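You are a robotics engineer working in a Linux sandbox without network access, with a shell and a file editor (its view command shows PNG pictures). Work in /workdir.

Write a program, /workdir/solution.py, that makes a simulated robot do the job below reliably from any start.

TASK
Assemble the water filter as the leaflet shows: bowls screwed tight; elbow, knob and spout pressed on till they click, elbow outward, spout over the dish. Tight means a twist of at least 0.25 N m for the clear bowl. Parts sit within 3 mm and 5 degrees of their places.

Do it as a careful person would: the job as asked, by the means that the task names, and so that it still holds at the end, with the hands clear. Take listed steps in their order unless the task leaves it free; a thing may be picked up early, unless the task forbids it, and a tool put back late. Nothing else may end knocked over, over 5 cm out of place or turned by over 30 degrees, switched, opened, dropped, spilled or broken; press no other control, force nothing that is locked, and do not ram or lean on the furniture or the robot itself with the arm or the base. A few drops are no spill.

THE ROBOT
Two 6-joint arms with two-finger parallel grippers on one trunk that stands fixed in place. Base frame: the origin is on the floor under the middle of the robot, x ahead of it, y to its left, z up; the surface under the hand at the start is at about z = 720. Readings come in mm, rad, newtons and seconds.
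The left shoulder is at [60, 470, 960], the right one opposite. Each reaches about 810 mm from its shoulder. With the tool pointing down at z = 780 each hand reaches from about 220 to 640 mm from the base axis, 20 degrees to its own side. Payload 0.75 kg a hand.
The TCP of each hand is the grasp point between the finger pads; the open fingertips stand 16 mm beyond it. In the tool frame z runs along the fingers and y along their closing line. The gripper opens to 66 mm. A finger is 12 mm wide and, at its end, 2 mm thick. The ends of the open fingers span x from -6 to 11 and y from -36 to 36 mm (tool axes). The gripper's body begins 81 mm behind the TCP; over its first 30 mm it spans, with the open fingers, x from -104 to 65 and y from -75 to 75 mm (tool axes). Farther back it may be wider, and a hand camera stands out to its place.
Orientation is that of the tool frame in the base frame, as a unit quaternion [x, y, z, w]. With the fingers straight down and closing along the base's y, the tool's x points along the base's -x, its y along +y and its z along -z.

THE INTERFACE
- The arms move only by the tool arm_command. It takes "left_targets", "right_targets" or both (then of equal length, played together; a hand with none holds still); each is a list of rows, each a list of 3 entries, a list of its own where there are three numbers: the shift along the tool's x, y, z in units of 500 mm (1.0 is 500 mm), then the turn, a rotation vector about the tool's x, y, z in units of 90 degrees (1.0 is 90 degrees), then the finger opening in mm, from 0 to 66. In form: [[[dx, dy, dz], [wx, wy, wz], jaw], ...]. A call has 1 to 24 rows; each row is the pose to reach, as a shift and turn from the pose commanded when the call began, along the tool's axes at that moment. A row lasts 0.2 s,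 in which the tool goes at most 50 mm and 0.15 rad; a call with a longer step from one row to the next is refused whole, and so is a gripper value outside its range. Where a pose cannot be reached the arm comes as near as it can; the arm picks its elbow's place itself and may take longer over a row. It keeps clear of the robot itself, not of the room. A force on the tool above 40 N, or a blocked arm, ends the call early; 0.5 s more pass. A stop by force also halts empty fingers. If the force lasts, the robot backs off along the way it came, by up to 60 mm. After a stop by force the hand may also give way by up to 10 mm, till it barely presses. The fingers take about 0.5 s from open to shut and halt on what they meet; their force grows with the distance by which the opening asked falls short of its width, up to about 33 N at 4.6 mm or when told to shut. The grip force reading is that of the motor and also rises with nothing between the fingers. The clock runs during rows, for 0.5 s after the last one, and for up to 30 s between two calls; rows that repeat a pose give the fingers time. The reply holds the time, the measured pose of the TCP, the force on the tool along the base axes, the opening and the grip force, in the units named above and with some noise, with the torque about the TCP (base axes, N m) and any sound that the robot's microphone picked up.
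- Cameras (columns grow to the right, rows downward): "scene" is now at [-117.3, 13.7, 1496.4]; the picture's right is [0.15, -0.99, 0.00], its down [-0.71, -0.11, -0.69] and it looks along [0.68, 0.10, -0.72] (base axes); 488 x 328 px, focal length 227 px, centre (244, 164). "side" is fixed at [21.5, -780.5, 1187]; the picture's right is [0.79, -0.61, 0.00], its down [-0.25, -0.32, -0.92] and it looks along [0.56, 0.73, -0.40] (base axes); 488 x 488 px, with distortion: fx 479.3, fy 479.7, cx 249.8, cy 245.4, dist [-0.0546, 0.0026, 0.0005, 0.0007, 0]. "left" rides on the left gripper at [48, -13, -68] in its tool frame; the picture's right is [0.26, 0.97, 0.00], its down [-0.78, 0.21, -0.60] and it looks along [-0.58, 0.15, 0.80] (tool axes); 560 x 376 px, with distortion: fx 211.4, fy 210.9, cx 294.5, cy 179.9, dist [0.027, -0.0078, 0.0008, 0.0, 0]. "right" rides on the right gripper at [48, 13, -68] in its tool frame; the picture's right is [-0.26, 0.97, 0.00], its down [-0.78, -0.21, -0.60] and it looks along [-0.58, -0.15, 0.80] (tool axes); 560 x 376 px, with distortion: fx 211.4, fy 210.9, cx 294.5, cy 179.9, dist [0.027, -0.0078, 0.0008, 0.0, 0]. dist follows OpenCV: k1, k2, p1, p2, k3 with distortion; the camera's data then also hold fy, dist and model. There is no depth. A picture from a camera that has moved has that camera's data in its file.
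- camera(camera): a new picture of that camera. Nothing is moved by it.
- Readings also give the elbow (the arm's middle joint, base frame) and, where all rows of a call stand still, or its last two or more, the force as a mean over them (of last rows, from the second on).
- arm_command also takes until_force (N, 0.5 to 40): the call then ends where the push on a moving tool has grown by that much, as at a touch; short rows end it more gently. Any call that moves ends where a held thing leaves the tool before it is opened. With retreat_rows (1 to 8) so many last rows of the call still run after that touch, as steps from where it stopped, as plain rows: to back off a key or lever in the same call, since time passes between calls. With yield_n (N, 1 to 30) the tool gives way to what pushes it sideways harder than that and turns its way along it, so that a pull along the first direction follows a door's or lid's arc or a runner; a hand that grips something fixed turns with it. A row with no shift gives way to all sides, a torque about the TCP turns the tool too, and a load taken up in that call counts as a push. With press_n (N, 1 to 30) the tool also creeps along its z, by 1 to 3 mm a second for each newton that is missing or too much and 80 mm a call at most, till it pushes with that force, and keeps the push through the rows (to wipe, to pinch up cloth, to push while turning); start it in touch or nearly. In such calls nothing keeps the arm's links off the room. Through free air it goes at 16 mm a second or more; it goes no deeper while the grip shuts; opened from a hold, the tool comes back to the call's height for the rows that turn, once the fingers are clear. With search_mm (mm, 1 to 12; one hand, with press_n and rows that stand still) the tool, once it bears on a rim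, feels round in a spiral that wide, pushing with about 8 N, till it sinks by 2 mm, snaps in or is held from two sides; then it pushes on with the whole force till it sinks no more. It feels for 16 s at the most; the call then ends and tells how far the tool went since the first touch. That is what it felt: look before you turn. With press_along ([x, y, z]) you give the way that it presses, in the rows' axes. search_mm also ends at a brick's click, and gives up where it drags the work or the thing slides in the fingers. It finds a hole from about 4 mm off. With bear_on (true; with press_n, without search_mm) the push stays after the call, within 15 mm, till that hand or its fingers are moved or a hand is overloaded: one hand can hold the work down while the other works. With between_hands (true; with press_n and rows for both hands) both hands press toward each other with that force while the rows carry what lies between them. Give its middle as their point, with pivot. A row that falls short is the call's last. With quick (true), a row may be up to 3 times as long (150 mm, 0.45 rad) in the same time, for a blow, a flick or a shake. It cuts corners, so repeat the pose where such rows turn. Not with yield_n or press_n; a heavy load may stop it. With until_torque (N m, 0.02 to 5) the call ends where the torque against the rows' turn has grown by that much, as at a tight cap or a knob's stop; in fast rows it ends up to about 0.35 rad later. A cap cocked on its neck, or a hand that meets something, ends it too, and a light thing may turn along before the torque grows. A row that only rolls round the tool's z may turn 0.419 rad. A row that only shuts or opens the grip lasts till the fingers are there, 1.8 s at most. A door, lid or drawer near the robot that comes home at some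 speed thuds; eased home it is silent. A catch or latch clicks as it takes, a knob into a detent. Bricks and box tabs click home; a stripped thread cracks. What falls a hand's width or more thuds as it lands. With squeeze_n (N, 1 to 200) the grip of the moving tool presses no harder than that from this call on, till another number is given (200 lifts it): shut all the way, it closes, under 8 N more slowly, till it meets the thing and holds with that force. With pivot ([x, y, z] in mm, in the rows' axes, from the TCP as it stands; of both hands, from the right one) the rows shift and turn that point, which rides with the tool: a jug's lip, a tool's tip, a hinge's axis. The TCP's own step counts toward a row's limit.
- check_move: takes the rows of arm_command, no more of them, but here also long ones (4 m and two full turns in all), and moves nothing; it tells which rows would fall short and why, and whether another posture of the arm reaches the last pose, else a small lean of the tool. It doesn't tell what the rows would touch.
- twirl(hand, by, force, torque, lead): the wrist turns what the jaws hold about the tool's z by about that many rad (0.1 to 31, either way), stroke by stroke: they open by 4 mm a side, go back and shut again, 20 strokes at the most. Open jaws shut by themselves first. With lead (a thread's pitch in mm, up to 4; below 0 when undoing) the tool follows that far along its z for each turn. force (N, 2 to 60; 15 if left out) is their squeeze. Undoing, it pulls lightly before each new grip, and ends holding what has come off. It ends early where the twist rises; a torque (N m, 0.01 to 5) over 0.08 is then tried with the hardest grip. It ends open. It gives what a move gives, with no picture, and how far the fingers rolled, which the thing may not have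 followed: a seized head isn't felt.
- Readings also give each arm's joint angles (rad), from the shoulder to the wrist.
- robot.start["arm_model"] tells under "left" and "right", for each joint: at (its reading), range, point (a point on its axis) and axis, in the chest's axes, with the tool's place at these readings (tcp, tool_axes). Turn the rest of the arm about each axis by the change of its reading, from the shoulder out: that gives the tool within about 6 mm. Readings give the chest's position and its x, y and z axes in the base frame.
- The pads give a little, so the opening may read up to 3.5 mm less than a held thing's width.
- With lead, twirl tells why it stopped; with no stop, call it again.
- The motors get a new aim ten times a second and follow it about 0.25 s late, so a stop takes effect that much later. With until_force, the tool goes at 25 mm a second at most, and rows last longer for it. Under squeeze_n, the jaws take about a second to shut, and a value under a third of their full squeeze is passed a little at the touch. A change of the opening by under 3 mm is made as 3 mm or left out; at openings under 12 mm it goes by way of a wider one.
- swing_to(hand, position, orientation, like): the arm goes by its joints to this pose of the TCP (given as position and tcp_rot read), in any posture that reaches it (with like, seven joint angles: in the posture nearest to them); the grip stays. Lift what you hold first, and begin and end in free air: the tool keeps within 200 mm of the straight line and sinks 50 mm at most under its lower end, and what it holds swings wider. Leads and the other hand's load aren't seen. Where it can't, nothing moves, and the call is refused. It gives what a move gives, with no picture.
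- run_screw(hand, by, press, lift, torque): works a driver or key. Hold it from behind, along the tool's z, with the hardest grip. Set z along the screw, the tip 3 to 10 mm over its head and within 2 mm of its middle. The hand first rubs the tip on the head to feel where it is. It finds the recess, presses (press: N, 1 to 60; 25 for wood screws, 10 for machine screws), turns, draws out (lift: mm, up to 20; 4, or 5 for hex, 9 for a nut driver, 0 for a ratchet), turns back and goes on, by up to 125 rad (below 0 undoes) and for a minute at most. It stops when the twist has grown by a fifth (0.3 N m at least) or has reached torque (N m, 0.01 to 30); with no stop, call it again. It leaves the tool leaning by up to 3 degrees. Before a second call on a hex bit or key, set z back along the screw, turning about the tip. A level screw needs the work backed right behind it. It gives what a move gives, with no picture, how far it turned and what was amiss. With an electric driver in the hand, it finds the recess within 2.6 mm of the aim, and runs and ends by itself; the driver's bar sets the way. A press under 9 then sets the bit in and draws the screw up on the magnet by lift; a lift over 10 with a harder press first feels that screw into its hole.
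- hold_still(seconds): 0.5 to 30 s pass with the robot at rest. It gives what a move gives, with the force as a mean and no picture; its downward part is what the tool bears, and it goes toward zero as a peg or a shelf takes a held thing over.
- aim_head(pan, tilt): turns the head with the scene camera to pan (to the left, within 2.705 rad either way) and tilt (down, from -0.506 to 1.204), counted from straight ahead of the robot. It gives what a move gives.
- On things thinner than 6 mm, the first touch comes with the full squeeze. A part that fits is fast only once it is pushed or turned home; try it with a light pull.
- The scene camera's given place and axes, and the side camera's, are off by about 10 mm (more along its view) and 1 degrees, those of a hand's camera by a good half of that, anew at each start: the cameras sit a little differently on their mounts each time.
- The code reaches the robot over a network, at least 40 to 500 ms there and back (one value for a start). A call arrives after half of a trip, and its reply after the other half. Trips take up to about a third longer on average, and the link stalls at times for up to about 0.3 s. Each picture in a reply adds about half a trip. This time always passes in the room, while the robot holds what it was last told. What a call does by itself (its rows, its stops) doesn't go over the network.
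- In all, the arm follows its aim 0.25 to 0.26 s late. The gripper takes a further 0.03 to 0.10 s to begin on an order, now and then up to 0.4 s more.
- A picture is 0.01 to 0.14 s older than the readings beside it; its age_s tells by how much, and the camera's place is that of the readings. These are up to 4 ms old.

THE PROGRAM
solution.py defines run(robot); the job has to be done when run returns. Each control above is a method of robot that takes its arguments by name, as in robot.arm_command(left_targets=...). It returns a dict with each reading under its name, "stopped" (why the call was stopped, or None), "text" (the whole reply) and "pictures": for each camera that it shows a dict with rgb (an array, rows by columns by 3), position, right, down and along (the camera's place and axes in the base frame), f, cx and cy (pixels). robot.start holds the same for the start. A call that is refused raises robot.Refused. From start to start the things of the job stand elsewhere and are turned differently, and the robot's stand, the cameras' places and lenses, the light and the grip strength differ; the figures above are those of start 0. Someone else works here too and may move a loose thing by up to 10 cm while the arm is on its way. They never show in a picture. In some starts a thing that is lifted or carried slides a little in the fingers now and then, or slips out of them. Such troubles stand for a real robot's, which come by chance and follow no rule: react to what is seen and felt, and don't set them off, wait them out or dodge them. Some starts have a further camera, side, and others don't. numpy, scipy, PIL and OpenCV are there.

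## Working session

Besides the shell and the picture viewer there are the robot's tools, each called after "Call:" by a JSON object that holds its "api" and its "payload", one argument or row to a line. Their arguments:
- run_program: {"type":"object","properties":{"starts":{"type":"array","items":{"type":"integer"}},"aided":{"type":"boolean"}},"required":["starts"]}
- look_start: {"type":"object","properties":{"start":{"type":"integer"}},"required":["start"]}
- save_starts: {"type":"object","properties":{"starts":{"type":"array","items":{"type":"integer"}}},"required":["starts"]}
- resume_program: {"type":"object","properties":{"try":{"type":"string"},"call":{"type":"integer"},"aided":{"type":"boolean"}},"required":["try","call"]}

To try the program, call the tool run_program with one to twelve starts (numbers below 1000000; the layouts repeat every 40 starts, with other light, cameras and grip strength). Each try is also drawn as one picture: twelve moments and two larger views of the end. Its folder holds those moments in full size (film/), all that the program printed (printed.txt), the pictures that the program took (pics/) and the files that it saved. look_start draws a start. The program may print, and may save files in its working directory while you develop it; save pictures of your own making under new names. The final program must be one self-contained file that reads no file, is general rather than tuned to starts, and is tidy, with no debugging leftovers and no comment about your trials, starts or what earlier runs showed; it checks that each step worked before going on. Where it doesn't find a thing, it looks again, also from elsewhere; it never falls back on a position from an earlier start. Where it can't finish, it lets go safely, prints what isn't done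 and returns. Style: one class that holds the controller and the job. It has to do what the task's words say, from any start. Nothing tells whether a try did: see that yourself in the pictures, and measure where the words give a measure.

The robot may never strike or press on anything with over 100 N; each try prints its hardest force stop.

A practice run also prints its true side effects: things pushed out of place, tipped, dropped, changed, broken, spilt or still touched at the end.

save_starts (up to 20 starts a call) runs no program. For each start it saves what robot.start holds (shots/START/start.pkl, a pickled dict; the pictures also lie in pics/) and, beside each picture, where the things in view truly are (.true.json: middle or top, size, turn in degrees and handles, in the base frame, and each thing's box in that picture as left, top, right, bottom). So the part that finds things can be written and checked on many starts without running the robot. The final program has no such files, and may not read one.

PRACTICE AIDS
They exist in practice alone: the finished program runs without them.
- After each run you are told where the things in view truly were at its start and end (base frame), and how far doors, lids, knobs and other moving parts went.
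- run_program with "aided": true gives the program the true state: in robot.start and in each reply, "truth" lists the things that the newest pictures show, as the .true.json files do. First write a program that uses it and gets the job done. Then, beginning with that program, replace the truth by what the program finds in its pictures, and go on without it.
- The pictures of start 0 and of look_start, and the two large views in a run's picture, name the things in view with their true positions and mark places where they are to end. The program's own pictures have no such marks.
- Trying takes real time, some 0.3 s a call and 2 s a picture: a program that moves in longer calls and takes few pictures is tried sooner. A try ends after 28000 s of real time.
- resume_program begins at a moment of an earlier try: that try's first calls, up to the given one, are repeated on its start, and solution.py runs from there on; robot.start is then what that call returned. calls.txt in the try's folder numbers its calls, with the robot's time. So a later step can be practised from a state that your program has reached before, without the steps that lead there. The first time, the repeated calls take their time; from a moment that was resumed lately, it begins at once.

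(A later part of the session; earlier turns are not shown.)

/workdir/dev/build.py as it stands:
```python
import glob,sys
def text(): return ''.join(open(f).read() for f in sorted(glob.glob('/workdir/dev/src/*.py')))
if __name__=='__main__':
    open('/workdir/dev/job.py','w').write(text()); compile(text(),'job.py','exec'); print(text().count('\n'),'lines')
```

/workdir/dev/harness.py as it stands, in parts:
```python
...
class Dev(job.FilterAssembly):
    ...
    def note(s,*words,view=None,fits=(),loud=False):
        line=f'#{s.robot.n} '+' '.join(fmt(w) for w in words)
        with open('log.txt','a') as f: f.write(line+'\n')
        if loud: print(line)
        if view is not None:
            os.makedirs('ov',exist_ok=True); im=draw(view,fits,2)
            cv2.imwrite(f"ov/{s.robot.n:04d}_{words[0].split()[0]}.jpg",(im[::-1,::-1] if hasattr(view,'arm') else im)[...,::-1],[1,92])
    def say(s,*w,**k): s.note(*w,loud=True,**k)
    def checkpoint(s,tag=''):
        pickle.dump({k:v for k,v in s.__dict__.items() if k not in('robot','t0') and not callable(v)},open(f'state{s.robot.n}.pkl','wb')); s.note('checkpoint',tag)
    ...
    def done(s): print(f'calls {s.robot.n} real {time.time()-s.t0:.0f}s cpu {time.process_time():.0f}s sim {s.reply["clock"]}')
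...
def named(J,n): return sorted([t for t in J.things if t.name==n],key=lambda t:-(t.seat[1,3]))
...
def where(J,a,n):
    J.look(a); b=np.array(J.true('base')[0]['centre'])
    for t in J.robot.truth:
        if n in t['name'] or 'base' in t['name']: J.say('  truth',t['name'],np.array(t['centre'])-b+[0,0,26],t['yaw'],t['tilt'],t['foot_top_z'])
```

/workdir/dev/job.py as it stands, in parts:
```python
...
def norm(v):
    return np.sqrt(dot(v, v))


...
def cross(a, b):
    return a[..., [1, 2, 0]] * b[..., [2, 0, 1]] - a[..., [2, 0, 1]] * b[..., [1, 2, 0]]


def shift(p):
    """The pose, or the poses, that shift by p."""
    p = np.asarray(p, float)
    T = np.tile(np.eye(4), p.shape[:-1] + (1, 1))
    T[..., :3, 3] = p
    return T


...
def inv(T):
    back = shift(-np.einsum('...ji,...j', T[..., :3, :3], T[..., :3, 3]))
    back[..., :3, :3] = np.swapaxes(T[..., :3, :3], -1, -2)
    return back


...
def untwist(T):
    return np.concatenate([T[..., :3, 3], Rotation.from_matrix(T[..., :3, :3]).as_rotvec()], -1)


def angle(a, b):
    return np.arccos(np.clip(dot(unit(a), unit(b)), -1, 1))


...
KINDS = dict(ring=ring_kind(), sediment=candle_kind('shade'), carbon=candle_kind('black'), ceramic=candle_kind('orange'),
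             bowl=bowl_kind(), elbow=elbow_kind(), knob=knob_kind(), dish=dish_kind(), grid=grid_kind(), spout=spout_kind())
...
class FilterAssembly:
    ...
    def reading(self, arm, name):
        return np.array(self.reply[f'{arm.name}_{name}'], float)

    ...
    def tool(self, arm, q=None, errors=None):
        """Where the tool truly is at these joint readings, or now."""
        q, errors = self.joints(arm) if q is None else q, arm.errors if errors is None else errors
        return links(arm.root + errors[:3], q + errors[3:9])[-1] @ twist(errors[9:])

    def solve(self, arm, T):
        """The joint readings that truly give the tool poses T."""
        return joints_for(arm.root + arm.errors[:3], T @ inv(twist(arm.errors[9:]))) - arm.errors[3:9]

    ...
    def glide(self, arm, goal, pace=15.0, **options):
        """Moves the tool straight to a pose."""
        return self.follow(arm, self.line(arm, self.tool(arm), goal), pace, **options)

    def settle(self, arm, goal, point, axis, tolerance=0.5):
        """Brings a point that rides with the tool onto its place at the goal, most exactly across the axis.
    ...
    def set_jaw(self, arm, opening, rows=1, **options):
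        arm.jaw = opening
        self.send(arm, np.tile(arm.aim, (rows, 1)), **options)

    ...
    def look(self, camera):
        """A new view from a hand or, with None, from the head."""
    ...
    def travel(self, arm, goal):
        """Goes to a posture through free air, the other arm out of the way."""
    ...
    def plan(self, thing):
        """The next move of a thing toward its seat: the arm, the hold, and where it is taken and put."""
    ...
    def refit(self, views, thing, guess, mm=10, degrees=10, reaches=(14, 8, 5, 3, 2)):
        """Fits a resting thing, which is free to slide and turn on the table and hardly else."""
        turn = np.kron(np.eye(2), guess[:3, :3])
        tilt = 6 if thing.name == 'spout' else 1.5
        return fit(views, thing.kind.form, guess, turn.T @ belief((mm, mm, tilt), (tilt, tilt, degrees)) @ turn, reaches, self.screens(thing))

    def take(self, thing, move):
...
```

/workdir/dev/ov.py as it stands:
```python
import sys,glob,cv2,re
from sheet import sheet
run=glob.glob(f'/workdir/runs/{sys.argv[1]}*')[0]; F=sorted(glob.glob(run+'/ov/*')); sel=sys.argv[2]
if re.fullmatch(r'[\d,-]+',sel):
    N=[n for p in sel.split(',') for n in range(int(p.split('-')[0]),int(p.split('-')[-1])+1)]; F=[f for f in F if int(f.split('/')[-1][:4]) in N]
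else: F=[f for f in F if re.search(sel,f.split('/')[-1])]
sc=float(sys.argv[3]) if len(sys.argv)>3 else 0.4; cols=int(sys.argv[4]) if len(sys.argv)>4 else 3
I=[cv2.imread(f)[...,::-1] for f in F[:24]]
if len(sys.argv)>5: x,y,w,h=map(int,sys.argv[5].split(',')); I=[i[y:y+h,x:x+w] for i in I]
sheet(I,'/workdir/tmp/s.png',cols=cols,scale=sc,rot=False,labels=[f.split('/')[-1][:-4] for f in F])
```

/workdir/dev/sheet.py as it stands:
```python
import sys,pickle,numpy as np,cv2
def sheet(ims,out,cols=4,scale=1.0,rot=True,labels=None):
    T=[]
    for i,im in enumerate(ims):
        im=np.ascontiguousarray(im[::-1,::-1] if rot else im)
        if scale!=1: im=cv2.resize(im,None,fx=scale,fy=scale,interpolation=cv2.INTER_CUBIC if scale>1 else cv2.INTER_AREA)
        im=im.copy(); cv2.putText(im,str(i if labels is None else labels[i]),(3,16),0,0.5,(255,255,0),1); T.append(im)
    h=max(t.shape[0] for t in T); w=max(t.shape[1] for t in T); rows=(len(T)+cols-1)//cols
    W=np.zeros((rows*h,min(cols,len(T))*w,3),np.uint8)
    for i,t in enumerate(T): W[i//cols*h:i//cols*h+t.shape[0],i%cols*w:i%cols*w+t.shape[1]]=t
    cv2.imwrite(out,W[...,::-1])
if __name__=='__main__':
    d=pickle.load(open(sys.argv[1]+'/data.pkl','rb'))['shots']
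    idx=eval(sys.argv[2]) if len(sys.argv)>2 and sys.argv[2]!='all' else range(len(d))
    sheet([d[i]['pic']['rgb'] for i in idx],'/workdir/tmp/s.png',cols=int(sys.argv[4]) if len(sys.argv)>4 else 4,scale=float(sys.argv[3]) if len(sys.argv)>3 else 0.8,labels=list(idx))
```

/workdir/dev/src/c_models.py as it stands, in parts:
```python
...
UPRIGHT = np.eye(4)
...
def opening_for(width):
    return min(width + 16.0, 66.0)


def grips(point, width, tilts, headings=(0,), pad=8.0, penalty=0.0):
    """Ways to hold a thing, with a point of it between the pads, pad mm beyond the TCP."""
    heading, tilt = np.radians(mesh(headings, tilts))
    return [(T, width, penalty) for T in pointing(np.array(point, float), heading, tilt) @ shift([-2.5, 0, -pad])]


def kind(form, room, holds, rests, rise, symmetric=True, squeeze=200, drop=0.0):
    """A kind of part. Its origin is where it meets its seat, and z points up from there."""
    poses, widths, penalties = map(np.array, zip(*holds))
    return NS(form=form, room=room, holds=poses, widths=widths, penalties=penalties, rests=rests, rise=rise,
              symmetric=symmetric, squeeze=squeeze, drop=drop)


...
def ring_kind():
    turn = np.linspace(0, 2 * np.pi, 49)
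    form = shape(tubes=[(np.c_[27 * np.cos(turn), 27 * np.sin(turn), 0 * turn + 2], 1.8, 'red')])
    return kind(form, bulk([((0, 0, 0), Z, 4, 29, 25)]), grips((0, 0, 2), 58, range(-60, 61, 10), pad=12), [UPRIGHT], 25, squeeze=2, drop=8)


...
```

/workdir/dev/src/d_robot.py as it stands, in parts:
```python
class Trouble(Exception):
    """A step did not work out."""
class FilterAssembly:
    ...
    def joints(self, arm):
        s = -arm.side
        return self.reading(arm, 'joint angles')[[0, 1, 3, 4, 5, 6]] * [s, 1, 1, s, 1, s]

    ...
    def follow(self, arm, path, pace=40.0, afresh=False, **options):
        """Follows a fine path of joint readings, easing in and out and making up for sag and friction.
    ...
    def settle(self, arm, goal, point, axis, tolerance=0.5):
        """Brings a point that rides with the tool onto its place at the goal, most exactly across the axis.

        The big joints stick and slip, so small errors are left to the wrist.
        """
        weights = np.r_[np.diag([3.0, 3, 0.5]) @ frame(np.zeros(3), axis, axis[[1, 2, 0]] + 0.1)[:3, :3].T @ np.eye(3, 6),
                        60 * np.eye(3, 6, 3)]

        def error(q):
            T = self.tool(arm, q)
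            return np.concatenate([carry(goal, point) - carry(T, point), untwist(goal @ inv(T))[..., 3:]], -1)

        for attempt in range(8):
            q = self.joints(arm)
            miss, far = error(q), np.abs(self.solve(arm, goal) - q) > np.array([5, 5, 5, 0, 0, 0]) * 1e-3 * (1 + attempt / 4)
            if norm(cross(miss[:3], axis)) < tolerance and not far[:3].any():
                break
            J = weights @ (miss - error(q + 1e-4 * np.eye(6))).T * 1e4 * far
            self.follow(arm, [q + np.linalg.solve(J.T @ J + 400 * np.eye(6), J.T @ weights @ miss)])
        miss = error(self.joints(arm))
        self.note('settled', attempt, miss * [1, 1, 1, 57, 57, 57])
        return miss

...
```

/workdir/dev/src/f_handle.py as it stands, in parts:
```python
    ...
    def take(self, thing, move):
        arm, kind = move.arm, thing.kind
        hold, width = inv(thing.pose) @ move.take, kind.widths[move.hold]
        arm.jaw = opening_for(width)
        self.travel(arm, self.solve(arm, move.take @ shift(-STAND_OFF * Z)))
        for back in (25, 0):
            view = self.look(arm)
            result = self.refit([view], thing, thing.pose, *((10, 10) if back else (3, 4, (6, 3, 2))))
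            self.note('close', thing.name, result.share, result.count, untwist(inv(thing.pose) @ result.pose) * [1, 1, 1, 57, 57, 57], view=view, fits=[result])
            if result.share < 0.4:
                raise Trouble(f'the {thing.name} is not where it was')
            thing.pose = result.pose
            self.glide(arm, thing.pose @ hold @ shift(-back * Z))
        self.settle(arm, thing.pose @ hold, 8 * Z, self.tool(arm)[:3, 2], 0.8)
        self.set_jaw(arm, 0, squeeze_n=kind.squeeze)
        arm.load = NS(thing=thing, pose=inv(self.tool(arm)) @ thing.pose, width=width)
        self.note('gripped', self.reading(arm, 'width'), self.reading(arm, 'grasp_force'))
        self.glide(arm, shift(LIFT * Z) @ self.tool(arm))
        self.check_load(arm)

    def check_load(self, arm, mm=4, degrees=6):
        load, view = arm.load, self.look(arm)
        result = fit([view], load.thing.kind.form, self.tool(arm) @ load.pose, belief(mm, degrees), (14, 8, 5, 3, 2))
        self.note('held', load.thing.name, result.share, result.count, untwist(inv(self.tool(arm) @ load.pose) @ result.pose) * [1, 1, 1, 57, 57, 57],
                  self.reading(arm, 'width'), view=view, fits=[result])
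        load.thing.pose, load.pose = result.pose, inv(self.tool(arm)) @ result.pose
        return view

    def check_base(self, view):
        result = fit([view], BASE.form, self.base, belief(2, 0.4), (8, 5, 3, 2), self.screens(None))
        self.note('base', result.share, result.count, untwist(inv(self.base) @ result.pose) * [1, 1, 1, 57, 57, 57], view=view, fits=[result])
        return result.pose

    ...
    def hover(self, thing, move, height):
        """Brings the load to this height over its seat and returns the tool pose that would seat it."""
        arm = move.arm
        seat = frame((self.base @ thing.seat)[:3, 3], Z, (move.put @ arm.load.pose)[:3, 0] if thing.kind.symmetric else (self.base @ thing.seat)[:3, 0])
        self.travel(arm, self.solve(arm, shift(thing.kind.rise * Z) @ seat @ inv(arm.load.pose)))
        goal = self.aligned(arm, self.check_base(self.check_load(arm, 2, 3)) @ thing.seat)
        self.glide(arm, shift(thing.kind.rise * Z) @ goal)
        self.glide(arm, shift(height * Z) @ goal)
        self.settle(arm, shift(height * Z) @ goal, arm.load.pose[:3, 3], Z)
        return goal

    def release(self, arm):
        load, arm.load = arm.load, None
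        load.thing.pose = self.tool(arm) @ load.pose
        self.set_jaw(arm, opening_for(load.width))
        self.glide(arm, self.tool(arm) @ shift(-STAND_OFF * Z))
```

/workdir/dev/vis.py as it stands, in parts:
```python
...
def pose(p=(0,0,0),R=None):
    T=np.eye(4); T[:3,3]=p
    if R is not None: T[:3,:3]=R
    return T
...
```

Call:
{"api": "run_program", "payload": {
  "starts": [12],
  "aided": true
}}

```text
start 12: the program ran to its end; ended at 216 s after 165 calls; force stops 4, the hardest at 44 N; side effects: none; picture: runs/012_start12/film.png
truly, at the start (base frame, mm): red seal ring middle [314.0, 77.0, 734.0], turned -90.0 degrees; sediment candle middle [712.0, 183.0, 767.0], turned 48.0 degrees; red seal ring middle [316.0, -12.0, 734.0], turned -87.0 degrees; carbon candle middle [295.0, 240.0, 767.0], turned -64.0 degrees; red seal ring middle [314.0, -97.0, 734.0], turned -90.0 degrees; ceramic candle middle [273.0, 389.0, 767.0], turned -40.0 degrees; drip dish middle [626.0, -417.0, 732.0], turned 41.0 degrees; drip grid middle [316.0, -265.0, 727.0], turned -118.0 degrees; clear bowl middle [416.0, 263.0, 748.0], turned 90.0 degrees; clear bowl middle [472.0, 399.0, 748.0], turned -40.0 degrees; clear bowl middle [517.0, 267.0, 748.0], turned -166.0 degrees; blue inlet elbow middle [402.0, -372.0, 729.0], turned -49.0 degrees; green knob middle [536.0, 13.0, 730.0], turned -168.0 degrees; chrome spout middle [502.0, -356.0, 730.0], turned -140.0 degrees; filter base middle [425.0, -48.0, 746.0], turned -90.0 degrees; leaflet middle [715.0, -89.0, 853.0], turned -94.0 degrees
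truly, at the end (base frame, mm): red seal ring middle [314.0, 75.0, 734.0], turned -90.0 degrees; sediment candle middle [712.0, 183.0, 767.0], turned 48.0 degrees; red seal ring middle [313.0, -9.0, 734.0], turned -90.0 degrees; carbon candle middle [295.0, 240.0, 767.0], turned -64.0 degrees; red seal ring middle [312.0, -96.0, 734.0], turned -88.0 degrees; ceramic candle middle [273.0, 389.0, 767.0], turned -40.0 degrees; drip dish middle [626.0, -417.0, 732.0], turned 41.0 degrees; drip grid middle [316.0, -265.0, 727.0], turned -118.0 degrees; clear bowl middle [416.0, 263.0, 748.0], turned 90.0 degrees; clear bowl middle [472.0, 399.0, 748.0], turned -40.0 degrees; clear bowl middle [517.0, 267.0, 748.0], turned -166.0 degrees; blue inlet elbow middle [402.0, -372.0, 729.0], turned -49.0 degrees; green knob middle [536.0, 13.0, 730.0], turned -168.0 degrees; chrome spout middle [505.0, -363.0, 730.0], turned -137.0 degrees; filter base middle [448.0, -73.0, 746.0], turned -89.0 degrees; leaflet middle [715.0, -89.0, 853.0], turned -94.0 degrees
 stops so far: 2, the hardest at 42 N | stopped in row 5 (left hand): the held thing left the tool; the commanded pose is now the measured one
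#128 hover stop None tcp [431.0 -7.7 787.7] load [2.08 -2.89 27.9 -0.87 -0.75 15.0] F [-5.1 3.7 26.2] M [-0.07 0.01 0.15] w [0.00] [14.6] left joints allow a turn about the tool's z of: [2.793, -3.142] | stops so far: 3, the hardest at 42 N
#129 down stop stopped in row 7 (left hand): the force on the tool passed its limit at 44 N (the readings are from after the stop); the commanded pose is now the measured one tcp [430.5 -7.7 786.5] load [1.57 -2.84 26.7 -0.81 -0.64 14.8] F [-1.90 0.30 2.40] M [-0.04 0.01 0.01] w [0.00] [13.9] left joints allow a turn about the tool's z of: [2.793, -3.142] | stops so far: 4, the hardest at 44 N | stopped in row 7 (left hand): the force on the tool passed its limit at 44 N (the readings are from after the stop); the commanded pose is now the measured one
#133   truth red seal ring [-111.0 123.0 14.0] -90.00 0 [732.0, 736.0]
#133   truth red seal ring [-112.0 39.0 14.0] -90.00 0 [732.0, 736.0]
#133   truth red seal ring [-111.0 -49.0 14.0] -90.00 0 [732.0, 736.0]
#133   truth filter base [4.0 -4.0 26.0] -90.00 0 [720.0, 772.0]
#134 ring 0.98 right 0.00
#147 taken stop stopped in row 5 (right hand): the held thing left the tool; the commanded pose is now the measured one tcp [316.1 -94.1 786.0] load [-112.0 -5.3 25.9 0.44 -0.32 0.40] F [0.50 0.90 -0.60] M [-0.04 -0.01 0.04] w [0.00] [23.6] right joints allow a turn about the tool's z of: [3.665, -2.443] | stops so far: 4, the hardest at 44 N | stopped in row 5 (right hand): the held thing left the tool; the commanded pose is now the measured one
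#159 hover stop None tcp [431.5 -91.7 781.3] load [1.09 -2.47 21.3 -0.71 -1.05 -45.0] F [-9.0 5.6 11.7] M [0.03 0.17 0.01] w [0.00] [23.0] right joints allow a turn about the tool's z of: [2.967, -2.967] | stops so far: 4, the hardest at 44 N
#160 down stop None tcp [432.4 -88.9 778.6] load [2.00 0.59 18.5 0.30 -0.53 -44.6] F [-15.3 0.90 23.6] M [-0.19 0.15 -0.04] w [0.00] [23.3] right joints allow a turn about the tool's z of: [2.967, -2.967] | stops so far: 4, the hardest at 44 N
#164   truth red seal ring [-111.0 123.0 14.0] -90.00 0 [732.0, 736.0]
#164   truth red seal ring [-112.0 39.0 14.0] -90.00 0 [732.0, 736.0]
#164   truth red seal ring [-113.0 -48.0 14.0] -88.00 0 [732.0, 736.0]
#164   truth filter base [23.0 -25.0 26.0] -89.00 0 [720.0, 772.0]
calls 165 real 196s cpu 6s sim 215.5
```

```bash
cd /workdir; sed -n '/checkpoint cal/,$p' runs/012_start12/log.txt | cut -c1-200 | grep -v truth | head -24; grep found runs/012_start12/log.txt; python3 dev/ov.py 012 'close|held' 0.5 4 200,150,700,600
```

```text
#72 checkpoint cal
#72 ring 0.96 left 0.00
#76 close ring 1.00 96 [0.94 1.41 0.24 0.13 -0.23 0.00]
#78 close ring 1.00 96 [-0.56 0.15 -0.04 0.43 0.09 0.01]
#84 settled 5 [0.30 -0.52 3.2 0.01 -0.11 0.11]
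#85 gripped [43.4] [8.3]
#87 held ring 0.14 8 [-0.14 0.49 -0.40 -0.55 -0.08 -0.00] [14.7]
#87 taken stop None tcp [319.8 69.6 783.8] load [-108.9 -10.4 25.4 -0.29 -0.59 0.38] F [0.00 0.00 -1.50] M [-0.04 -0.03 -0.05] w [14.7] [0.00] left joints allow a turn about the tool's z of: [2.443, -
#89 held ring 0.00 0 [0.00 0.00 0.00 0.00 0.00 0.00] [0.00]
#89 base 0.90 142 [-0.01 -0.10 0.18 0.00 -0.16 -0.03]
#99 settled 7 [-1.48 0.49 -8.4 0.90 -0.18 -0.18]
#99 hover stop None tcp [432.9 78.7 786.1] load [1.47 -0.58 27.6 -0.85 0.37 45.6] F [-2.30 2.60 8.0] M [0.12 0.06 0.00] w [0.00] [0.10] left joints allow a turn about the tool's z of: [2.967, -2.967] 
#99 checkpoint hover
#100 down stop None tcp [433.7 78.6 786.6] load [2.38 -0.57 28.2 -0.50 -0.17 45.9] F [-11.6 11.4 32.4] M [0.50 0.50 0.02] w [0.00] [0.00] left joints allow a turn about the tool's z of: [2.967, -2.967
#101 held ring 0.00 0 [0.00 0.00 0.00 0.00 0.00 0.00] [0.00]
#105 base 0.99 159 [0.16 0.15 0.10 -0.05 -0.21 0.01]
#105 ring 1.15 left 10.00
#107 close ring 0.98 94 [-0.62 2.26 -0.35 0.54 -0.08 -0.42]
#109 close ring 0.99 95 [0.11 0.13 -0.20 -0.15 0.02 0.00]
#113 settled 3 [0.30 0.24 0.86 -0.52 0.22 0.17]
#114 gripped [34.6] [1.20]
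#116 held ring 0.09 5 [-0.09 0.55 -0.22 0.35 -0.66 -0.00] [22.4]
#116 taken stop stopped in row 5 (left hand): the held thing left the tool; the commanded pose is now the measured one tcp [317.9 -11.1 781.5] load [-111.1 -6.7 21.7 1.03 -0.41 -0.01] F [0.00 0.20 -1.
#118 held ring 0.00 0 [0.00 0.00 0.00 0.00 0.00 0.00] [0.00]
#64 found bowl 0.76 282 [422.9 210.6 750.1] [0.01 1.00 -0.03] 90.00
#64 found bowl 0.72 250 [442.0 427.7 750.8] [0.76 -0.65 -0.04] -40.00
#64 found bowl 0.75 443 [571.6 274.8 750.4] [-0.97 -0.23 -0.02] -166.00
#72 found elbow 0.91 110 [422.8 -370.2 729.3] [-0.76 -0.65 -0.03] -49.00
#72 found spout 0.70 339 [584.2 -397.4 728.7] [-0.65 0.76 0.05] -140.00
```

View /workdir/tmp/s.png

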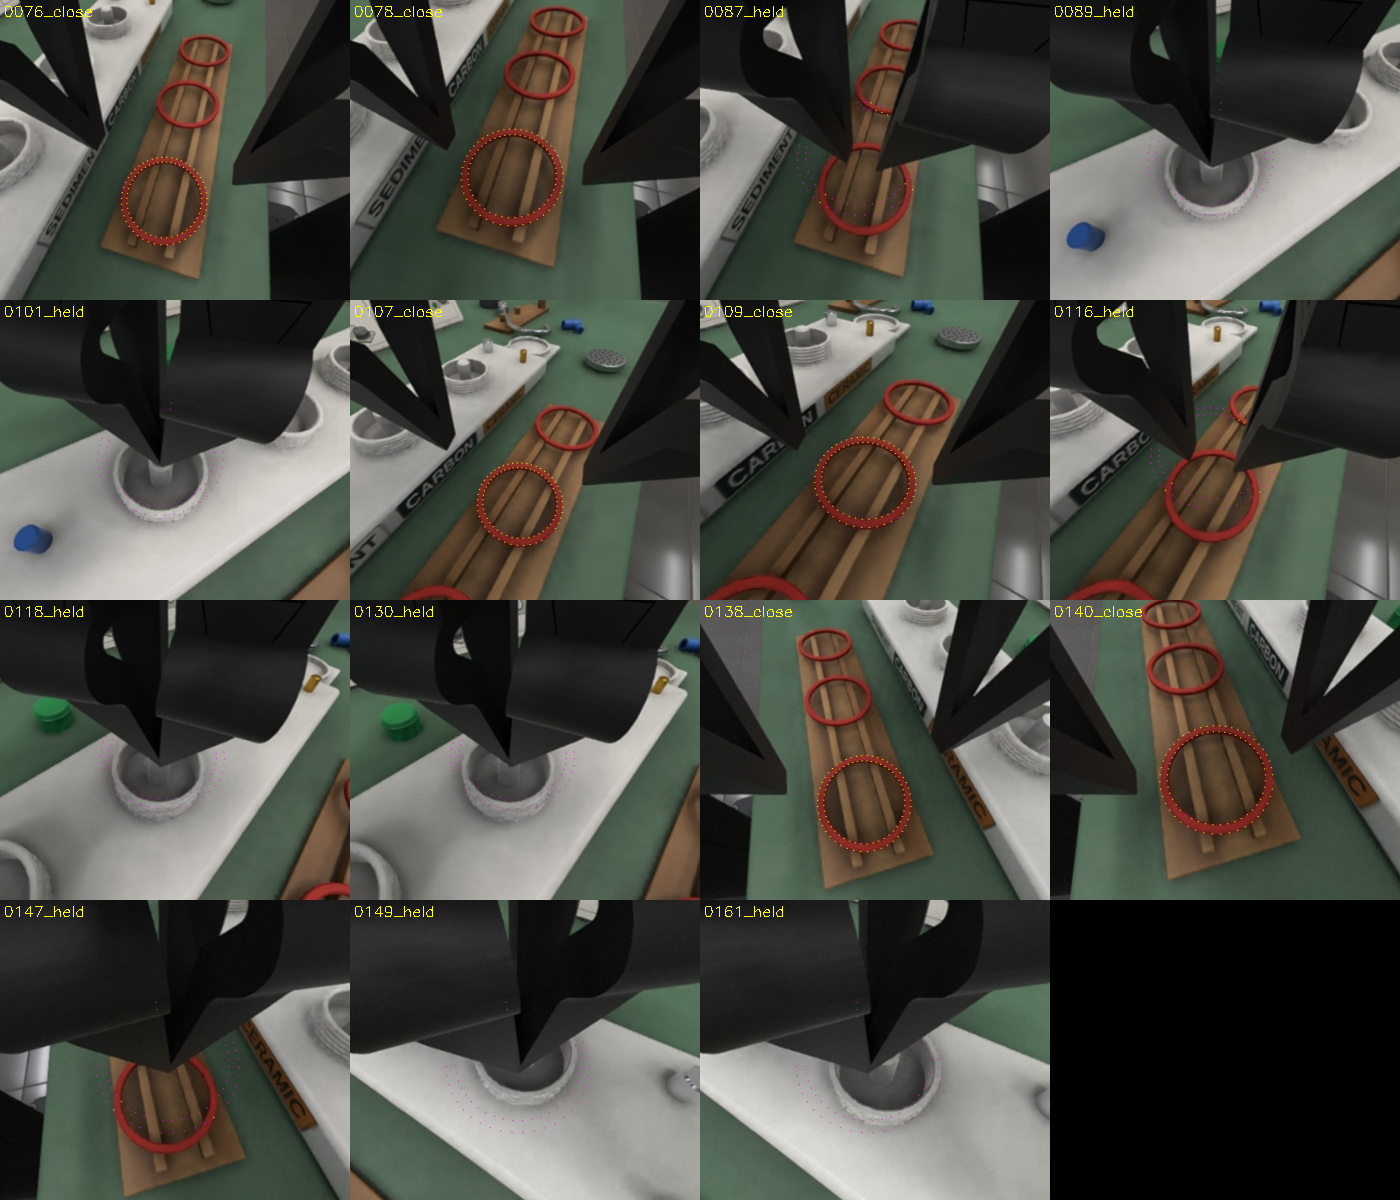

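```bash
cd /workdir
cat >> dev/harness.py <<'EOF'
def resume(robot,run,n):
    J=Dev(robot,(run,n))
    for t in J.things: t.kind=KINDS[t.name]
    for a in J.arms:
        if a.load: a.load.thing.kind=KINDS[a.load.thing.name]
    return J
def state(J,a,tag=''):
    r=J.reply; J.say(tag,'tcp',J.tool(a)[:3,3]-J.base[:3,3],*(['load',untwist(inv(J.base@a.load.thing.seat)@J.tool(a)@a.load.pose)*[1,1,1,57,57,57]] if a.load else []),'F',J.reading(a,'wrist_force'),'M',J.reading(a,'moment'),'w',J.reading(a,'width'),J.reading(a,'grasp_force'),
        ' | '.join(l for l in r['text'].split('\n') if not l.startswith(('left','right','chest','head','clock','stops so'))))
EOF
cat > solution.py <<'EOF'
import sys; sys.path.insert(0,'/workdir/dev')
from harness import *
def run(robot):
    J=resume(robot,'012_start12',72)
    th=named(J,'ring')[0]; m=J.plan(th); a=m.arm; hold=inv(th.pose)@m.take
    J.travel(a,J.solve(a,m.take@shift(-30*Z))); th.pose=J.refit([J.look(a)],th,th.pose).pose; J.say(th.pose[:3,3])
    G=th.pose@hold@shift(2*Z); J.glide(a,G); J.settle(a,G,8*Z,Z); state(J,a)
    def pic(tag): v=J.look(a); J.note(tag,view=v,fits=[(th.kind.form,th.pose)])
    pic('open')
    for w in(60,57,54,50,46):
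        J.set_jaw(a,w,3); state(J,a,w); pic(f'w{w}')
        if w<58:
            J.glide(a,shift(12*Z)@G,5); state(J,a,'up'); pic(f'up{w}'); where(J,a,'ring'); J.glide(a,G,5); J.settle(a,G,8*Z,Z)
    J.done()
EOF
```

```text
(no output)
```

Call:
{"api": "resume_program", "payload": {
  "try": "012_start12",
  "call": 72,
  "aided": true
}}

```text
start 12: the program ran to its end; ended at 162 s after 60 calls; force stops 1, the hardest at 44 N; side effects: none; picture: runs/013_start12/film.png
truly, at the start (base frame, mm): red seal ring middle [314.0, 77.0, 734.0], turned -90.0 degrees; sediment candle middle [712.0, 183.0, 767.0], turned 48.0 degrees; red seal ring middle [316.0, -12.0, 734.0], turned -87.0 degrees; carbon candle middle [295.0, 240.0, 767.0], turned -64.0 degrees; red seal ring middle [314.0, -97.0, 734.0], turned -90.0 degrees; ceramic candle middle [273.0, 389.0, 767.0], turned -40.0 degrees; drip dish middle [626.0, -417.0, 732.0], turned 41.0 degrees; drip grid middle [316.0, -265.0, 727.0], turned -118.0 degrees; clear bowl middle [416.0, 263.0, 748.0], turned 90.0 degrees; clear bowl middle [472.0, 399.0, 748.0], turned -40.0 degrees; clear bowl middle [517.0, 267.0, 748.0], turned -166.0 degrees; blue inlet elbow middle [402.0, -372.0, 729.0], turned -49.0 degrees; green knob middle [536.0, 13.0, 730.0], turned -168.0 degrees; chrome spout middle [502.0, -356.0, 730.0], turned -140.0 degrees; filter base middle [425.0, -48.0, 746.0], turned -90.0 degrees; leaflet middle [715.0, -89.0, 853.0], turned -94.0 degrees
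truly, at the end (base frame, mm): red seal ring middle [321.0, 79.0, 734.0], turned -85.0 degrees; sediment candle middle [712.0, 183.0, 767.0], turned 48.0 degrees; red seal ring middle [316.0, -12.0, 734.0], turned -87.0 degrees; carbon candle middle [295.0, 240.0, 767.0], turned -64.0 degrees; red seal ring middle [314.0, -97.0, 734.0], turned -90.0 degrees; ceramic candle middle [273.0, 389.0, 767.0], turned -40.0 degrees; drip dish middle [626.0, -417.0, 732.0], turned 41.0 degrees; drip grid middle [316.0, -265.0, 727.0], turned -118.0 degrees; clear bowl middle [416.0, 263.0, 748.0], turned 90.0 degrees; clear bowl middle [472.0, 399.0, 748.0], turned -40.0 degrees; clear bowl middle [517.0, 267.0, 748.0], turned -166.0 degrees; blue inlet elbow middle [402.0, -372.0, 729.0], turned -49.0 degrees; green knob middle [536.0, 13.0, 730.0], turned -168.0 degrees; chrome spout middle [502.0, -356.0, 730.0], turned -140.0 degrees; filter base middle [425.0, -48.0, 746.0], turned -90.0 degrees; leaflet middle [715.0, -89.0, 853.0], turned -94.0 degrees
#76 [319.0 75.1 732.5]
#80  tcp [-110.9 123.8 22.7] F [0.00 -0.40 1.60] M [0.09 0.01 0.00] w [66.1] [0.10] 
#82 60 tcp [-110.8 123.6 22.3] F [0.40 -0.70 0.50] M [0.03 0.03 0.00] w [59.8] [0.00] 
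#84 57 tcp [-110.9 124.7 21.3] F [-0.80 0.30 0.80] M [-0.06 0.01 -0.07] w [57.4] [0.60] 
#86 up tcp [-110.3 121.7 37.6] F [0.50 -0.10 -2.00] M [-0.03 -0.05 -0.03] w [57.4] [1.30] 
#88   truth red seal ring [-111.0 123.0 30.0] -90.00 0 [748.0, 752.0]
#88   truth red seal ring [-109.0 36.0 14.0] -87.00 0 [732.0, 736.0]
#88   truth red seal ring [-111.0 -49.0 14.0] -90.00 0 [732.0, 736.0]
#88   truth filter base [0.00 0.00 26.0] -90.00 0 [720.0, 772.0]
#91 54 tcp [-110.3 125.5 22.8] F [0.60 -1.10 1.80] M [0.02 0.03 0.02] w [52.5] [0.40] 
#93 up tcp [-110.5 124.1 35.3] F [-0.30 0.10 -2.40] M [-0.02 -0.09 -0.02] w [52.5] [0.00] 
#95   truth red seal ring [-112.0 125.0 14.0] -89.00 0 [732.0, 736.0]
#95   truth red seal ring [-109.0 36.0 14.0] -87.00 0 [732.0, 736.0]
#95   truth red seal ring [-111.0 -49.0 14.0] -90.00 0 [732.0, 736.0]
#95   truth filter base [0.00 0.00 26.0] -90.00 0 [720.0, 772.0]
#105 50 tcp [-109.6 122.3 30.1] F [-0.70 -1.20 32.5] M [0.06 0.44 0.00] w [51.4] [6.1] 
#107 up tcp [-111.1 124.1 30.3] F [2.80 -7.8 12.4] M [-0.15 -0.27 -0.01] w [49.3] [0.20] 
#109   truth red seal ring [-112.0 127.0 14.0] -90.00 0 [732.0, 736.0]
#109   truth red seal ring [-109.0 36.0 14.0] -87.00 0 [732.0, 736.0]
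#109   truth red seal ring [-111.0 -49.0 14.0] -90.00 0 [732.0, 736.0]
#109   truth filter base [0.00 0.00 26.0] -90.00 0 [720.0, 772.0]
#119 46 tcp [-111.2 122.2 29.8] F [-3.7 3.6 17.2] M [0.01 0.26 -0.06] w [47.9] [5.3] 
#121 up tcp [-113.7 128.8 27.8] F [0.20 -1.70 1.40] M [-0.06 -0.01 0.05] w [46.5] [0.00] 
#123   truth red seal ring [-109.0 128.0 14.0] -90.00 0 [732.0, 736.0]
#123   truth red seal ring [-109.0 36.0 14.0] -87.00 0 [732.0, 736.0]
#123   truth red seal ring [-111.0 -49.0 14.0] -90.00 0 [732.0, 736.0]
#123   truth filter base [0.00 0.00 26.0] -90.00 0 [720.0, 772.0]
calls 132 real 68s cpu 1s sim 161.8
```

```bash
cd /workdir; grep -v -E "truth (filter|red seal ring \[-1..\.. (3|-4))" runs/013_start12/log.txt | cut -c1-170; python3 dev/ov.py 013 '.' 0.55 5 300,250,600,450
```

```text
#76 [319.0 75.1 732.5]
#80 settled 3 [0.30 0.11 1.74 0.17 0.05 0.48]
#80  tcp [-110.9 123.8 22.7] F [0.00 -0.40 1.60] M [0.09 0.01 0.00] w [66.1] [0.10] 
#81 open
#82 60 tcp [-110.8 123.6 22.3] F [0.40 -0.70 0.50] M [0.03 0.03 0.00] w [59.8] [0.00] 
#83 w60
#84 57 tcp [-110.9 124.7 21.3] F [-0.80 0.30 0.80] M [-0.06 0.01 -0.07] w [57.4] [0.60] 
#85 w57
#86 up tcp [-110.3 121.7 37.6] F [0.50 -0.10 -2.00] M [-0.03 -0.05 -0.03] w [57.4] [1.30] 
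#87 up57
#88   truth red seal ring [-111.0 123.0 30.0] -90.00 0 [748.0, 752.0]
#90 settled 1 [-0.39 -0.29 0.79 0.06 0.24 -0.01]
#91 54 tcp [-110.3 125.5 22.8] F [0.60 -1.10 1.80] M [0.02 0.03 0.02] w [52.5] [0.40] 
#92 w54
#93 up tcp [-110.5 124.1 35.3] F [-0.30 0.10 -2.40] M [-0.02 -0.09 -0.02] w [52.5] [0.00] 
#94 up54
#95   truth red seal ring [-112.0 125.0 14.0] -89.00 0 [732.0, 736.0]
#104 settled 7 [-1.66 1.94 -6.1 0.34 0.53 0.05]
#105 50 tcp [-109.6 122.3 30.1] F [-0.70 -1.20 32.5] M [0.06 0.44 0.00] w [51.4] [6.1] 
#106 w50
#107 up tcp [-111.1 124.1 30.3] F [2.80 -7.8 12.4] M [-0.15 -0.27 -0.01] w [49.3] [0.20] 
#108 up50
#109   truth red seal ring [-112.0 127.0 14.0] -90.00 0 [732.0, 736.0]
#118 settled 7 [-0.03 1.66 -5.3 -0.37 0.60 -0.05]
#119 46 tcp [-111.2 122.2 29.8] F [-3.7 3.6 17.2] M [0.01 0.26 -0.06] w [47.9] [5.3] 
#120 w46
#121 up tcp [-113.7 128.8 27.8] F [0.20 -1.70 1.40] M [-0.06 -0.01 0.05] w [46.5] [0.00] 
#122 up46
#123   truth red seal ring [-109.0 128.0 14.0] -90.00 0 [732.0, 736.0]
#132 settled 7 [0.74 0.92 -0.05 0.15 -0.85 0.37]
```

View /workdir/tmp/s.png

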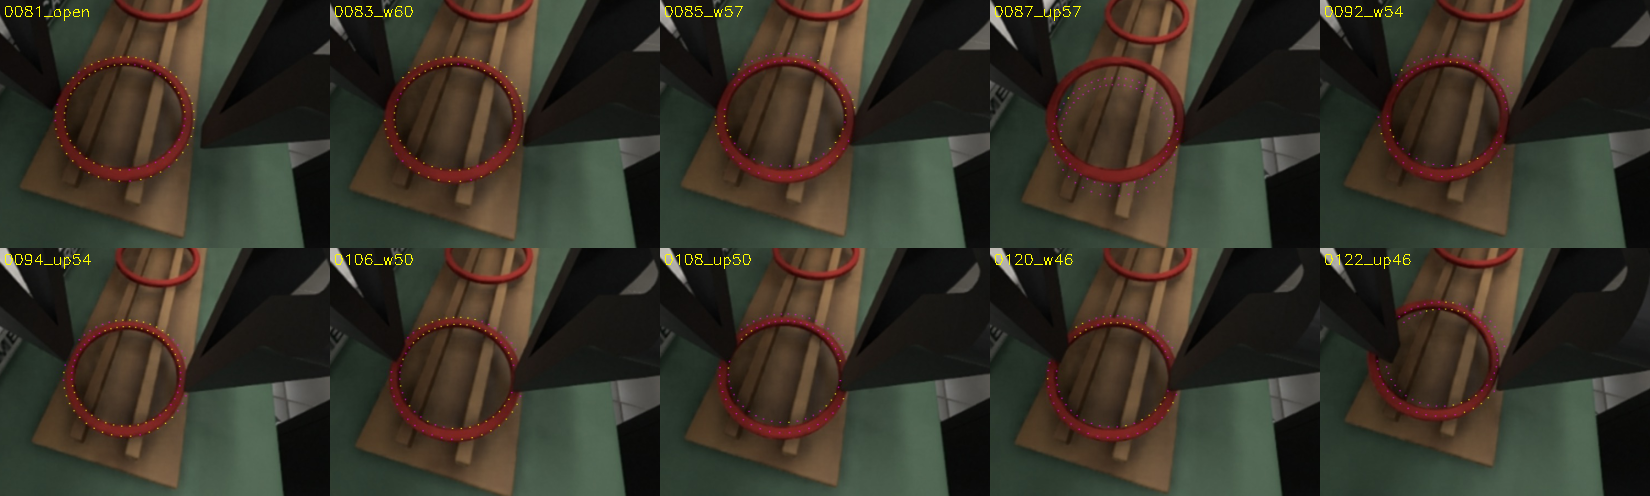

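```bash
cd /workdir; python3 - <<'EOF'
s=open('/workdir/dev/src/c_models.py').read()
s=s.replace("grips((0, 0, 2), 58, range(-60, 61, 10), pad=12), [UPRIGHT], 25, squeeze=2, drop=8)","grips((0, 27, 2), 4, range(-60, 61, 10), (0, 180), pad=12), [UPRIGHT], 12, drop=19)")
s=s.replace("return min(width + 16.0, 66.0)","return min(1.2 * width + 10, 66.0)")
open('/workdir/dev/src/c_models.py','w').write(s)
s=open('/workdir/dev/src/f_handle.py').read()
s=s.replace("shift(thing.kind.rise * Z)","shift((thing.kind.drop + thing.kind.rise) * Z)")
s=s.replace("        load.thing.pose, load.pose = result.pose, inv(self.tool(arm)) @ result.pose\n","        if result.share < 0.35:\n            raise Trouble(f'the {load.thing.name} is not in the hand')\n        load.thing.pose, load.pose = result.pose, inv(self.tool(arm)) @ result.pose\n")
s=s.replace("            self.glide(arm, thing.pose @ hold @ shift(-back * Z))","            self.glide(arm, thing.pose @ hold @ shift(-back * Z), 15 if back else 6)")
open('/workdir/dev/src/f_handle.py','w').write(s)
s=open('/workdir/dev/src/d_robot.py').read()
s=s.replace("            if norm(cross(miss[:3], axis)) < tolerance and not far[:3].any():\n","            if norm(cross(miss[:3], axis)) < tolerance and not far[:3].any() or norm(self.reading(arm, 'wrist_force')) > 18:\n")
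open('/workdir/dev/src/d_robot.py','w').write(s)
s=open('/workdir/dev/harness.py').read()
s=s.replace("    def say(s,*w,**k)","""    def follow(s,arm,path,*a,**k):
        q0,aim0,tr0=s.joints(arm),arm.aim.copy(),arm.trend.copy(); r=super().follow(arm,path,*a,**k)
        with open('servo.pkl','ab') as f: pickle.dump(dict(n=s.robot.n,arm=arm.name,q0=q0,goal=path[-1],q1=s.joints(arm),aim0=aim0,aim1=arm.aim,tr0=tr0,tr1=arm.trend,k=k,stop=r,adrift=arm.adrift,F=s.reading(arm,'wrist_force')),f)
        return r
    def say(s,*w,**k)""")
open('/workdir/dev/harness.py','w').write(s)
EOF
python3 dev/build.py
cat > dev/servo.py <<'EOF'
import sys,glob,pickle,numpy as np
def load(run):
    out=[]
    with open(glob.glob(f'/workdir/runs/{run}*')[0]+'/servo.pkl','rb') as f:
        while True:
            try: out.append(pickle.load(f))
            except EOFError: return out
if __name__=='__main__':
    f=lambda v:' '.join(f'{x*1000:5.0f}' for x in v)
    for d in load(sys.argv[1]):
        if int(sys.argv[2])<=d['n']<=int(sys.argv[3]): print(d['n'],d['arm'][0],'want',f(d['goal']-d['q0']),'| cmd',f(d['aim1']-d['aim0']),'| left',f(d['goal']-d['q1']),'| lag',f(d['aim1']-d['q1']))
EOF
cat > solution.py <<'EOF'
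import sys; sys.path.insert(0,'/workdir/dev')
from harness import *
def run(robot):
    J=resume(robot,'012_start12',72)
    for th in named(J,'ring'):
        m=J.plan(th); a=m.arm; J.say(th.name,m.cost,a.name,np.degrees(angle(m.take[:3,2],-Z)))
        J.take(th,m); state(J,a,'taken'); g=J.hover(th,m,18); state(J,a,'hover'); J.checkpoint('hover')
        J.check_load(a); J.release(a); where(J,a,'ring'); J.check_base(J.look(a))
    J.checkpoint('rings'); J.done()
EOF
```

```text
989 lines
```

Call:
{"api": "resume_program", "payload": {
  "try": "012_start12",
  "call": 72,
  "aided": true
}}

```text
start 12: the program ran to its end; ended at 199 s after 80 calls; force stops 0; side effects: none; picture: runs/014_start12/film.png
truly, at the start (base frame, mm): red seal ring middle [314.0, 77.0, 734.0], turned -90.0 degrees; sediment candle middle [712.0, 183.0, 767.0], turned 48.0 degrees; red seal ring middle [316.0, -12.0, 734.0], turned -87.0 degrees; carbon candle middle [295.0, 240.0, 767.0], turned -64.0 degrees; red seal ring middle [314.0, -97.0, 734.0], turned -90.0 degrees; ceramic candle middle [273.0, 389.0, 767.0], turned -40.0 degrees; drip dish middle [626.0, -417.0, 732.0], turned 41.0 degrees; drip grid middle [316.0, -265.0, 727.0], turned -118.0 degrees; clear bowl middle [416.0, 263.0, 748.0], turned 90.0 degrees; clear bowl middle [472.0, 399.0, 748.0], turned -40.0 degrees; clear bowl middle [517.0, 267.0, 748.0], turned -166.0 degrees; blue inlet elbow middle [402.0, -372.0, 729.0], turned -49.0 degrees; green knob middle [536.0, 13.0, 730.0], turned -168.0 degrees; chrome spout middle [502.0, -356.0, 730.0], turned -140.0 degrees; filter base middle [425.0, -48.0, 746.0], turned -90.0 degrees; leaflet middle [715.0, -89.0, 853.0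], turned -94.0 degrees
truly, at the end (base frame, mm): red seal ring middle [429.0, 87.0, 759.0], turned -127.0 degrees; sediment candle middle [712.0, 183.0, 767.0], turned 48.0 degrees; red seal ring middle [427.0, -1.0, 759.0], turned 55.0 degrees; carbon candle middle [295.0, 240.0, 767.0], turned -64.0 degrees; red seal ring middle [426.0, -87.0, 759.0], turned -55.0 degrees; ceramic candle middle [273.0, 389.0, 767.0], turned -40.0 degrees; drip dish middle [626.0, -417.0, 732.0], turned 41.0 degrees; drip grid middle [316.0, -265.0, 727.0], turned -118.0 degrees; clear bowl middle [416.0, 263.0, 748.0], turned 90.0 degrees; clear bowl middle [472.0, 399.0, 748.0], turned -40.0 degrees; clear bowl middle [517.0, 267.0, 748.0], turned -166.0 degrees; blue inlet elbow middle [402.0, -372.0, 729.0], turned -49.0 degrees; green knob middle [536.0, 13.0, 730.0], turned -168.0 degrees; chrome spout middle [502.0, -356.0, 730.0], turned -140.0 degrees; filter base middle [428.0, -47.0, 746.0], turned -90.0 degrees; leaflet middle [715.0, -89.0, 853.0], turned -94.0 degrees
#72 ring 2.52 left 0.00
#83 taken tcp [-108.4 100.0 62.9] load [-112.9 -8.1 22.8 -0.16 0.74 0.23] F [1.20 0.00 -3.0] M [-0.07 0.00 -0.03] w [3.5] [29.9] 
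#90 hover tcp [-13.6 113.4 58.0] load [0.72 0.74 17.1 -0.20 0.15 -44.3] F [4.2 -3.4 -0.70] M [0.03 0.04 -0.06] w [3.5] [29.8] 
#94   truth red seal ring [1.00 134.0 39.0] -131.00 19 [745.0, 774.0]
#94   truth red seal ring [-109.0 36.0 14.0] -87.00 0 [732.0, 736.0]
#94   truth red seal ring [-111.0 -49.0 14.0] -90.00 0 [732.0, 736.0]
#94   truth filter base [0.00 0.00 26.0] -90.00 0 [720.0, 772.0]
#95 ring 2.60 right 0.00
#108 taken tcp [-106.4 65.1 60.4] load [-110.2 -8.3 23.8 -0.39 0.90 0.43] F [0.20 -1.10 -1.80] M [0.04 -0.04 0.01] w [3.5] [30.5] 
#120 hover tcp [-26.4 22.9 42.2] load [-6.5 -7.9 4.7 1.17 2.51 134.3] F [-1.80 -2.20 8.2] M [-0.16 0.00 -0.02] w [3.8] [30.0] 
#124   truth red seal ring [3.0 135.0 39.0] -128.00 19 [744.0, 774.0]
#124   truth red seal ring [-5.0 39.0 41.0] 49.00 24 [746.0, 776.0]
#124   truth red seal ring [-111.0 -49.0 14.0] -90.00 0 [732.0, 736.0]
#124   truth filter base [2.00 2.00 26.0] -90.00 0 [720.0, 772.0]
#125 ring 2.38 right 0.00
#135 taken tcp [-107.5 -22.4 64.6] load [-111.2 -8.7 25.6 0.52 1.06 0.02] F [-0.10 0.10 -2.00] M [-0.01 -0.11 0.04] w [3.5] [29.9] 
#147 hover tcp [-16.3 -15.7 51.7] load [0.31 3.5 13.4 0.05 -0.51 45.1] F [-3.5 -0.80 2.80] M [-0.08 0.06 -0.02] w [3.5] [30.4] 
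#151   truth red seal ring [4.0 135.0 39.0] -127.00 19 [744.0, 774.0]
#151   truth red seal ring [2.00 47.0 39.0] 55.00 19 [744.0, 774.0]
#151   truth red seal ring [1.00 -39.0 39.0] -55.00 20 [744.0, 775.0]
#151   truth filter base [3.0 1.00 26.0] -90.00 0 [720.0, 772.0]
calls 152 real 121s cpu 2s sim 198.7
```

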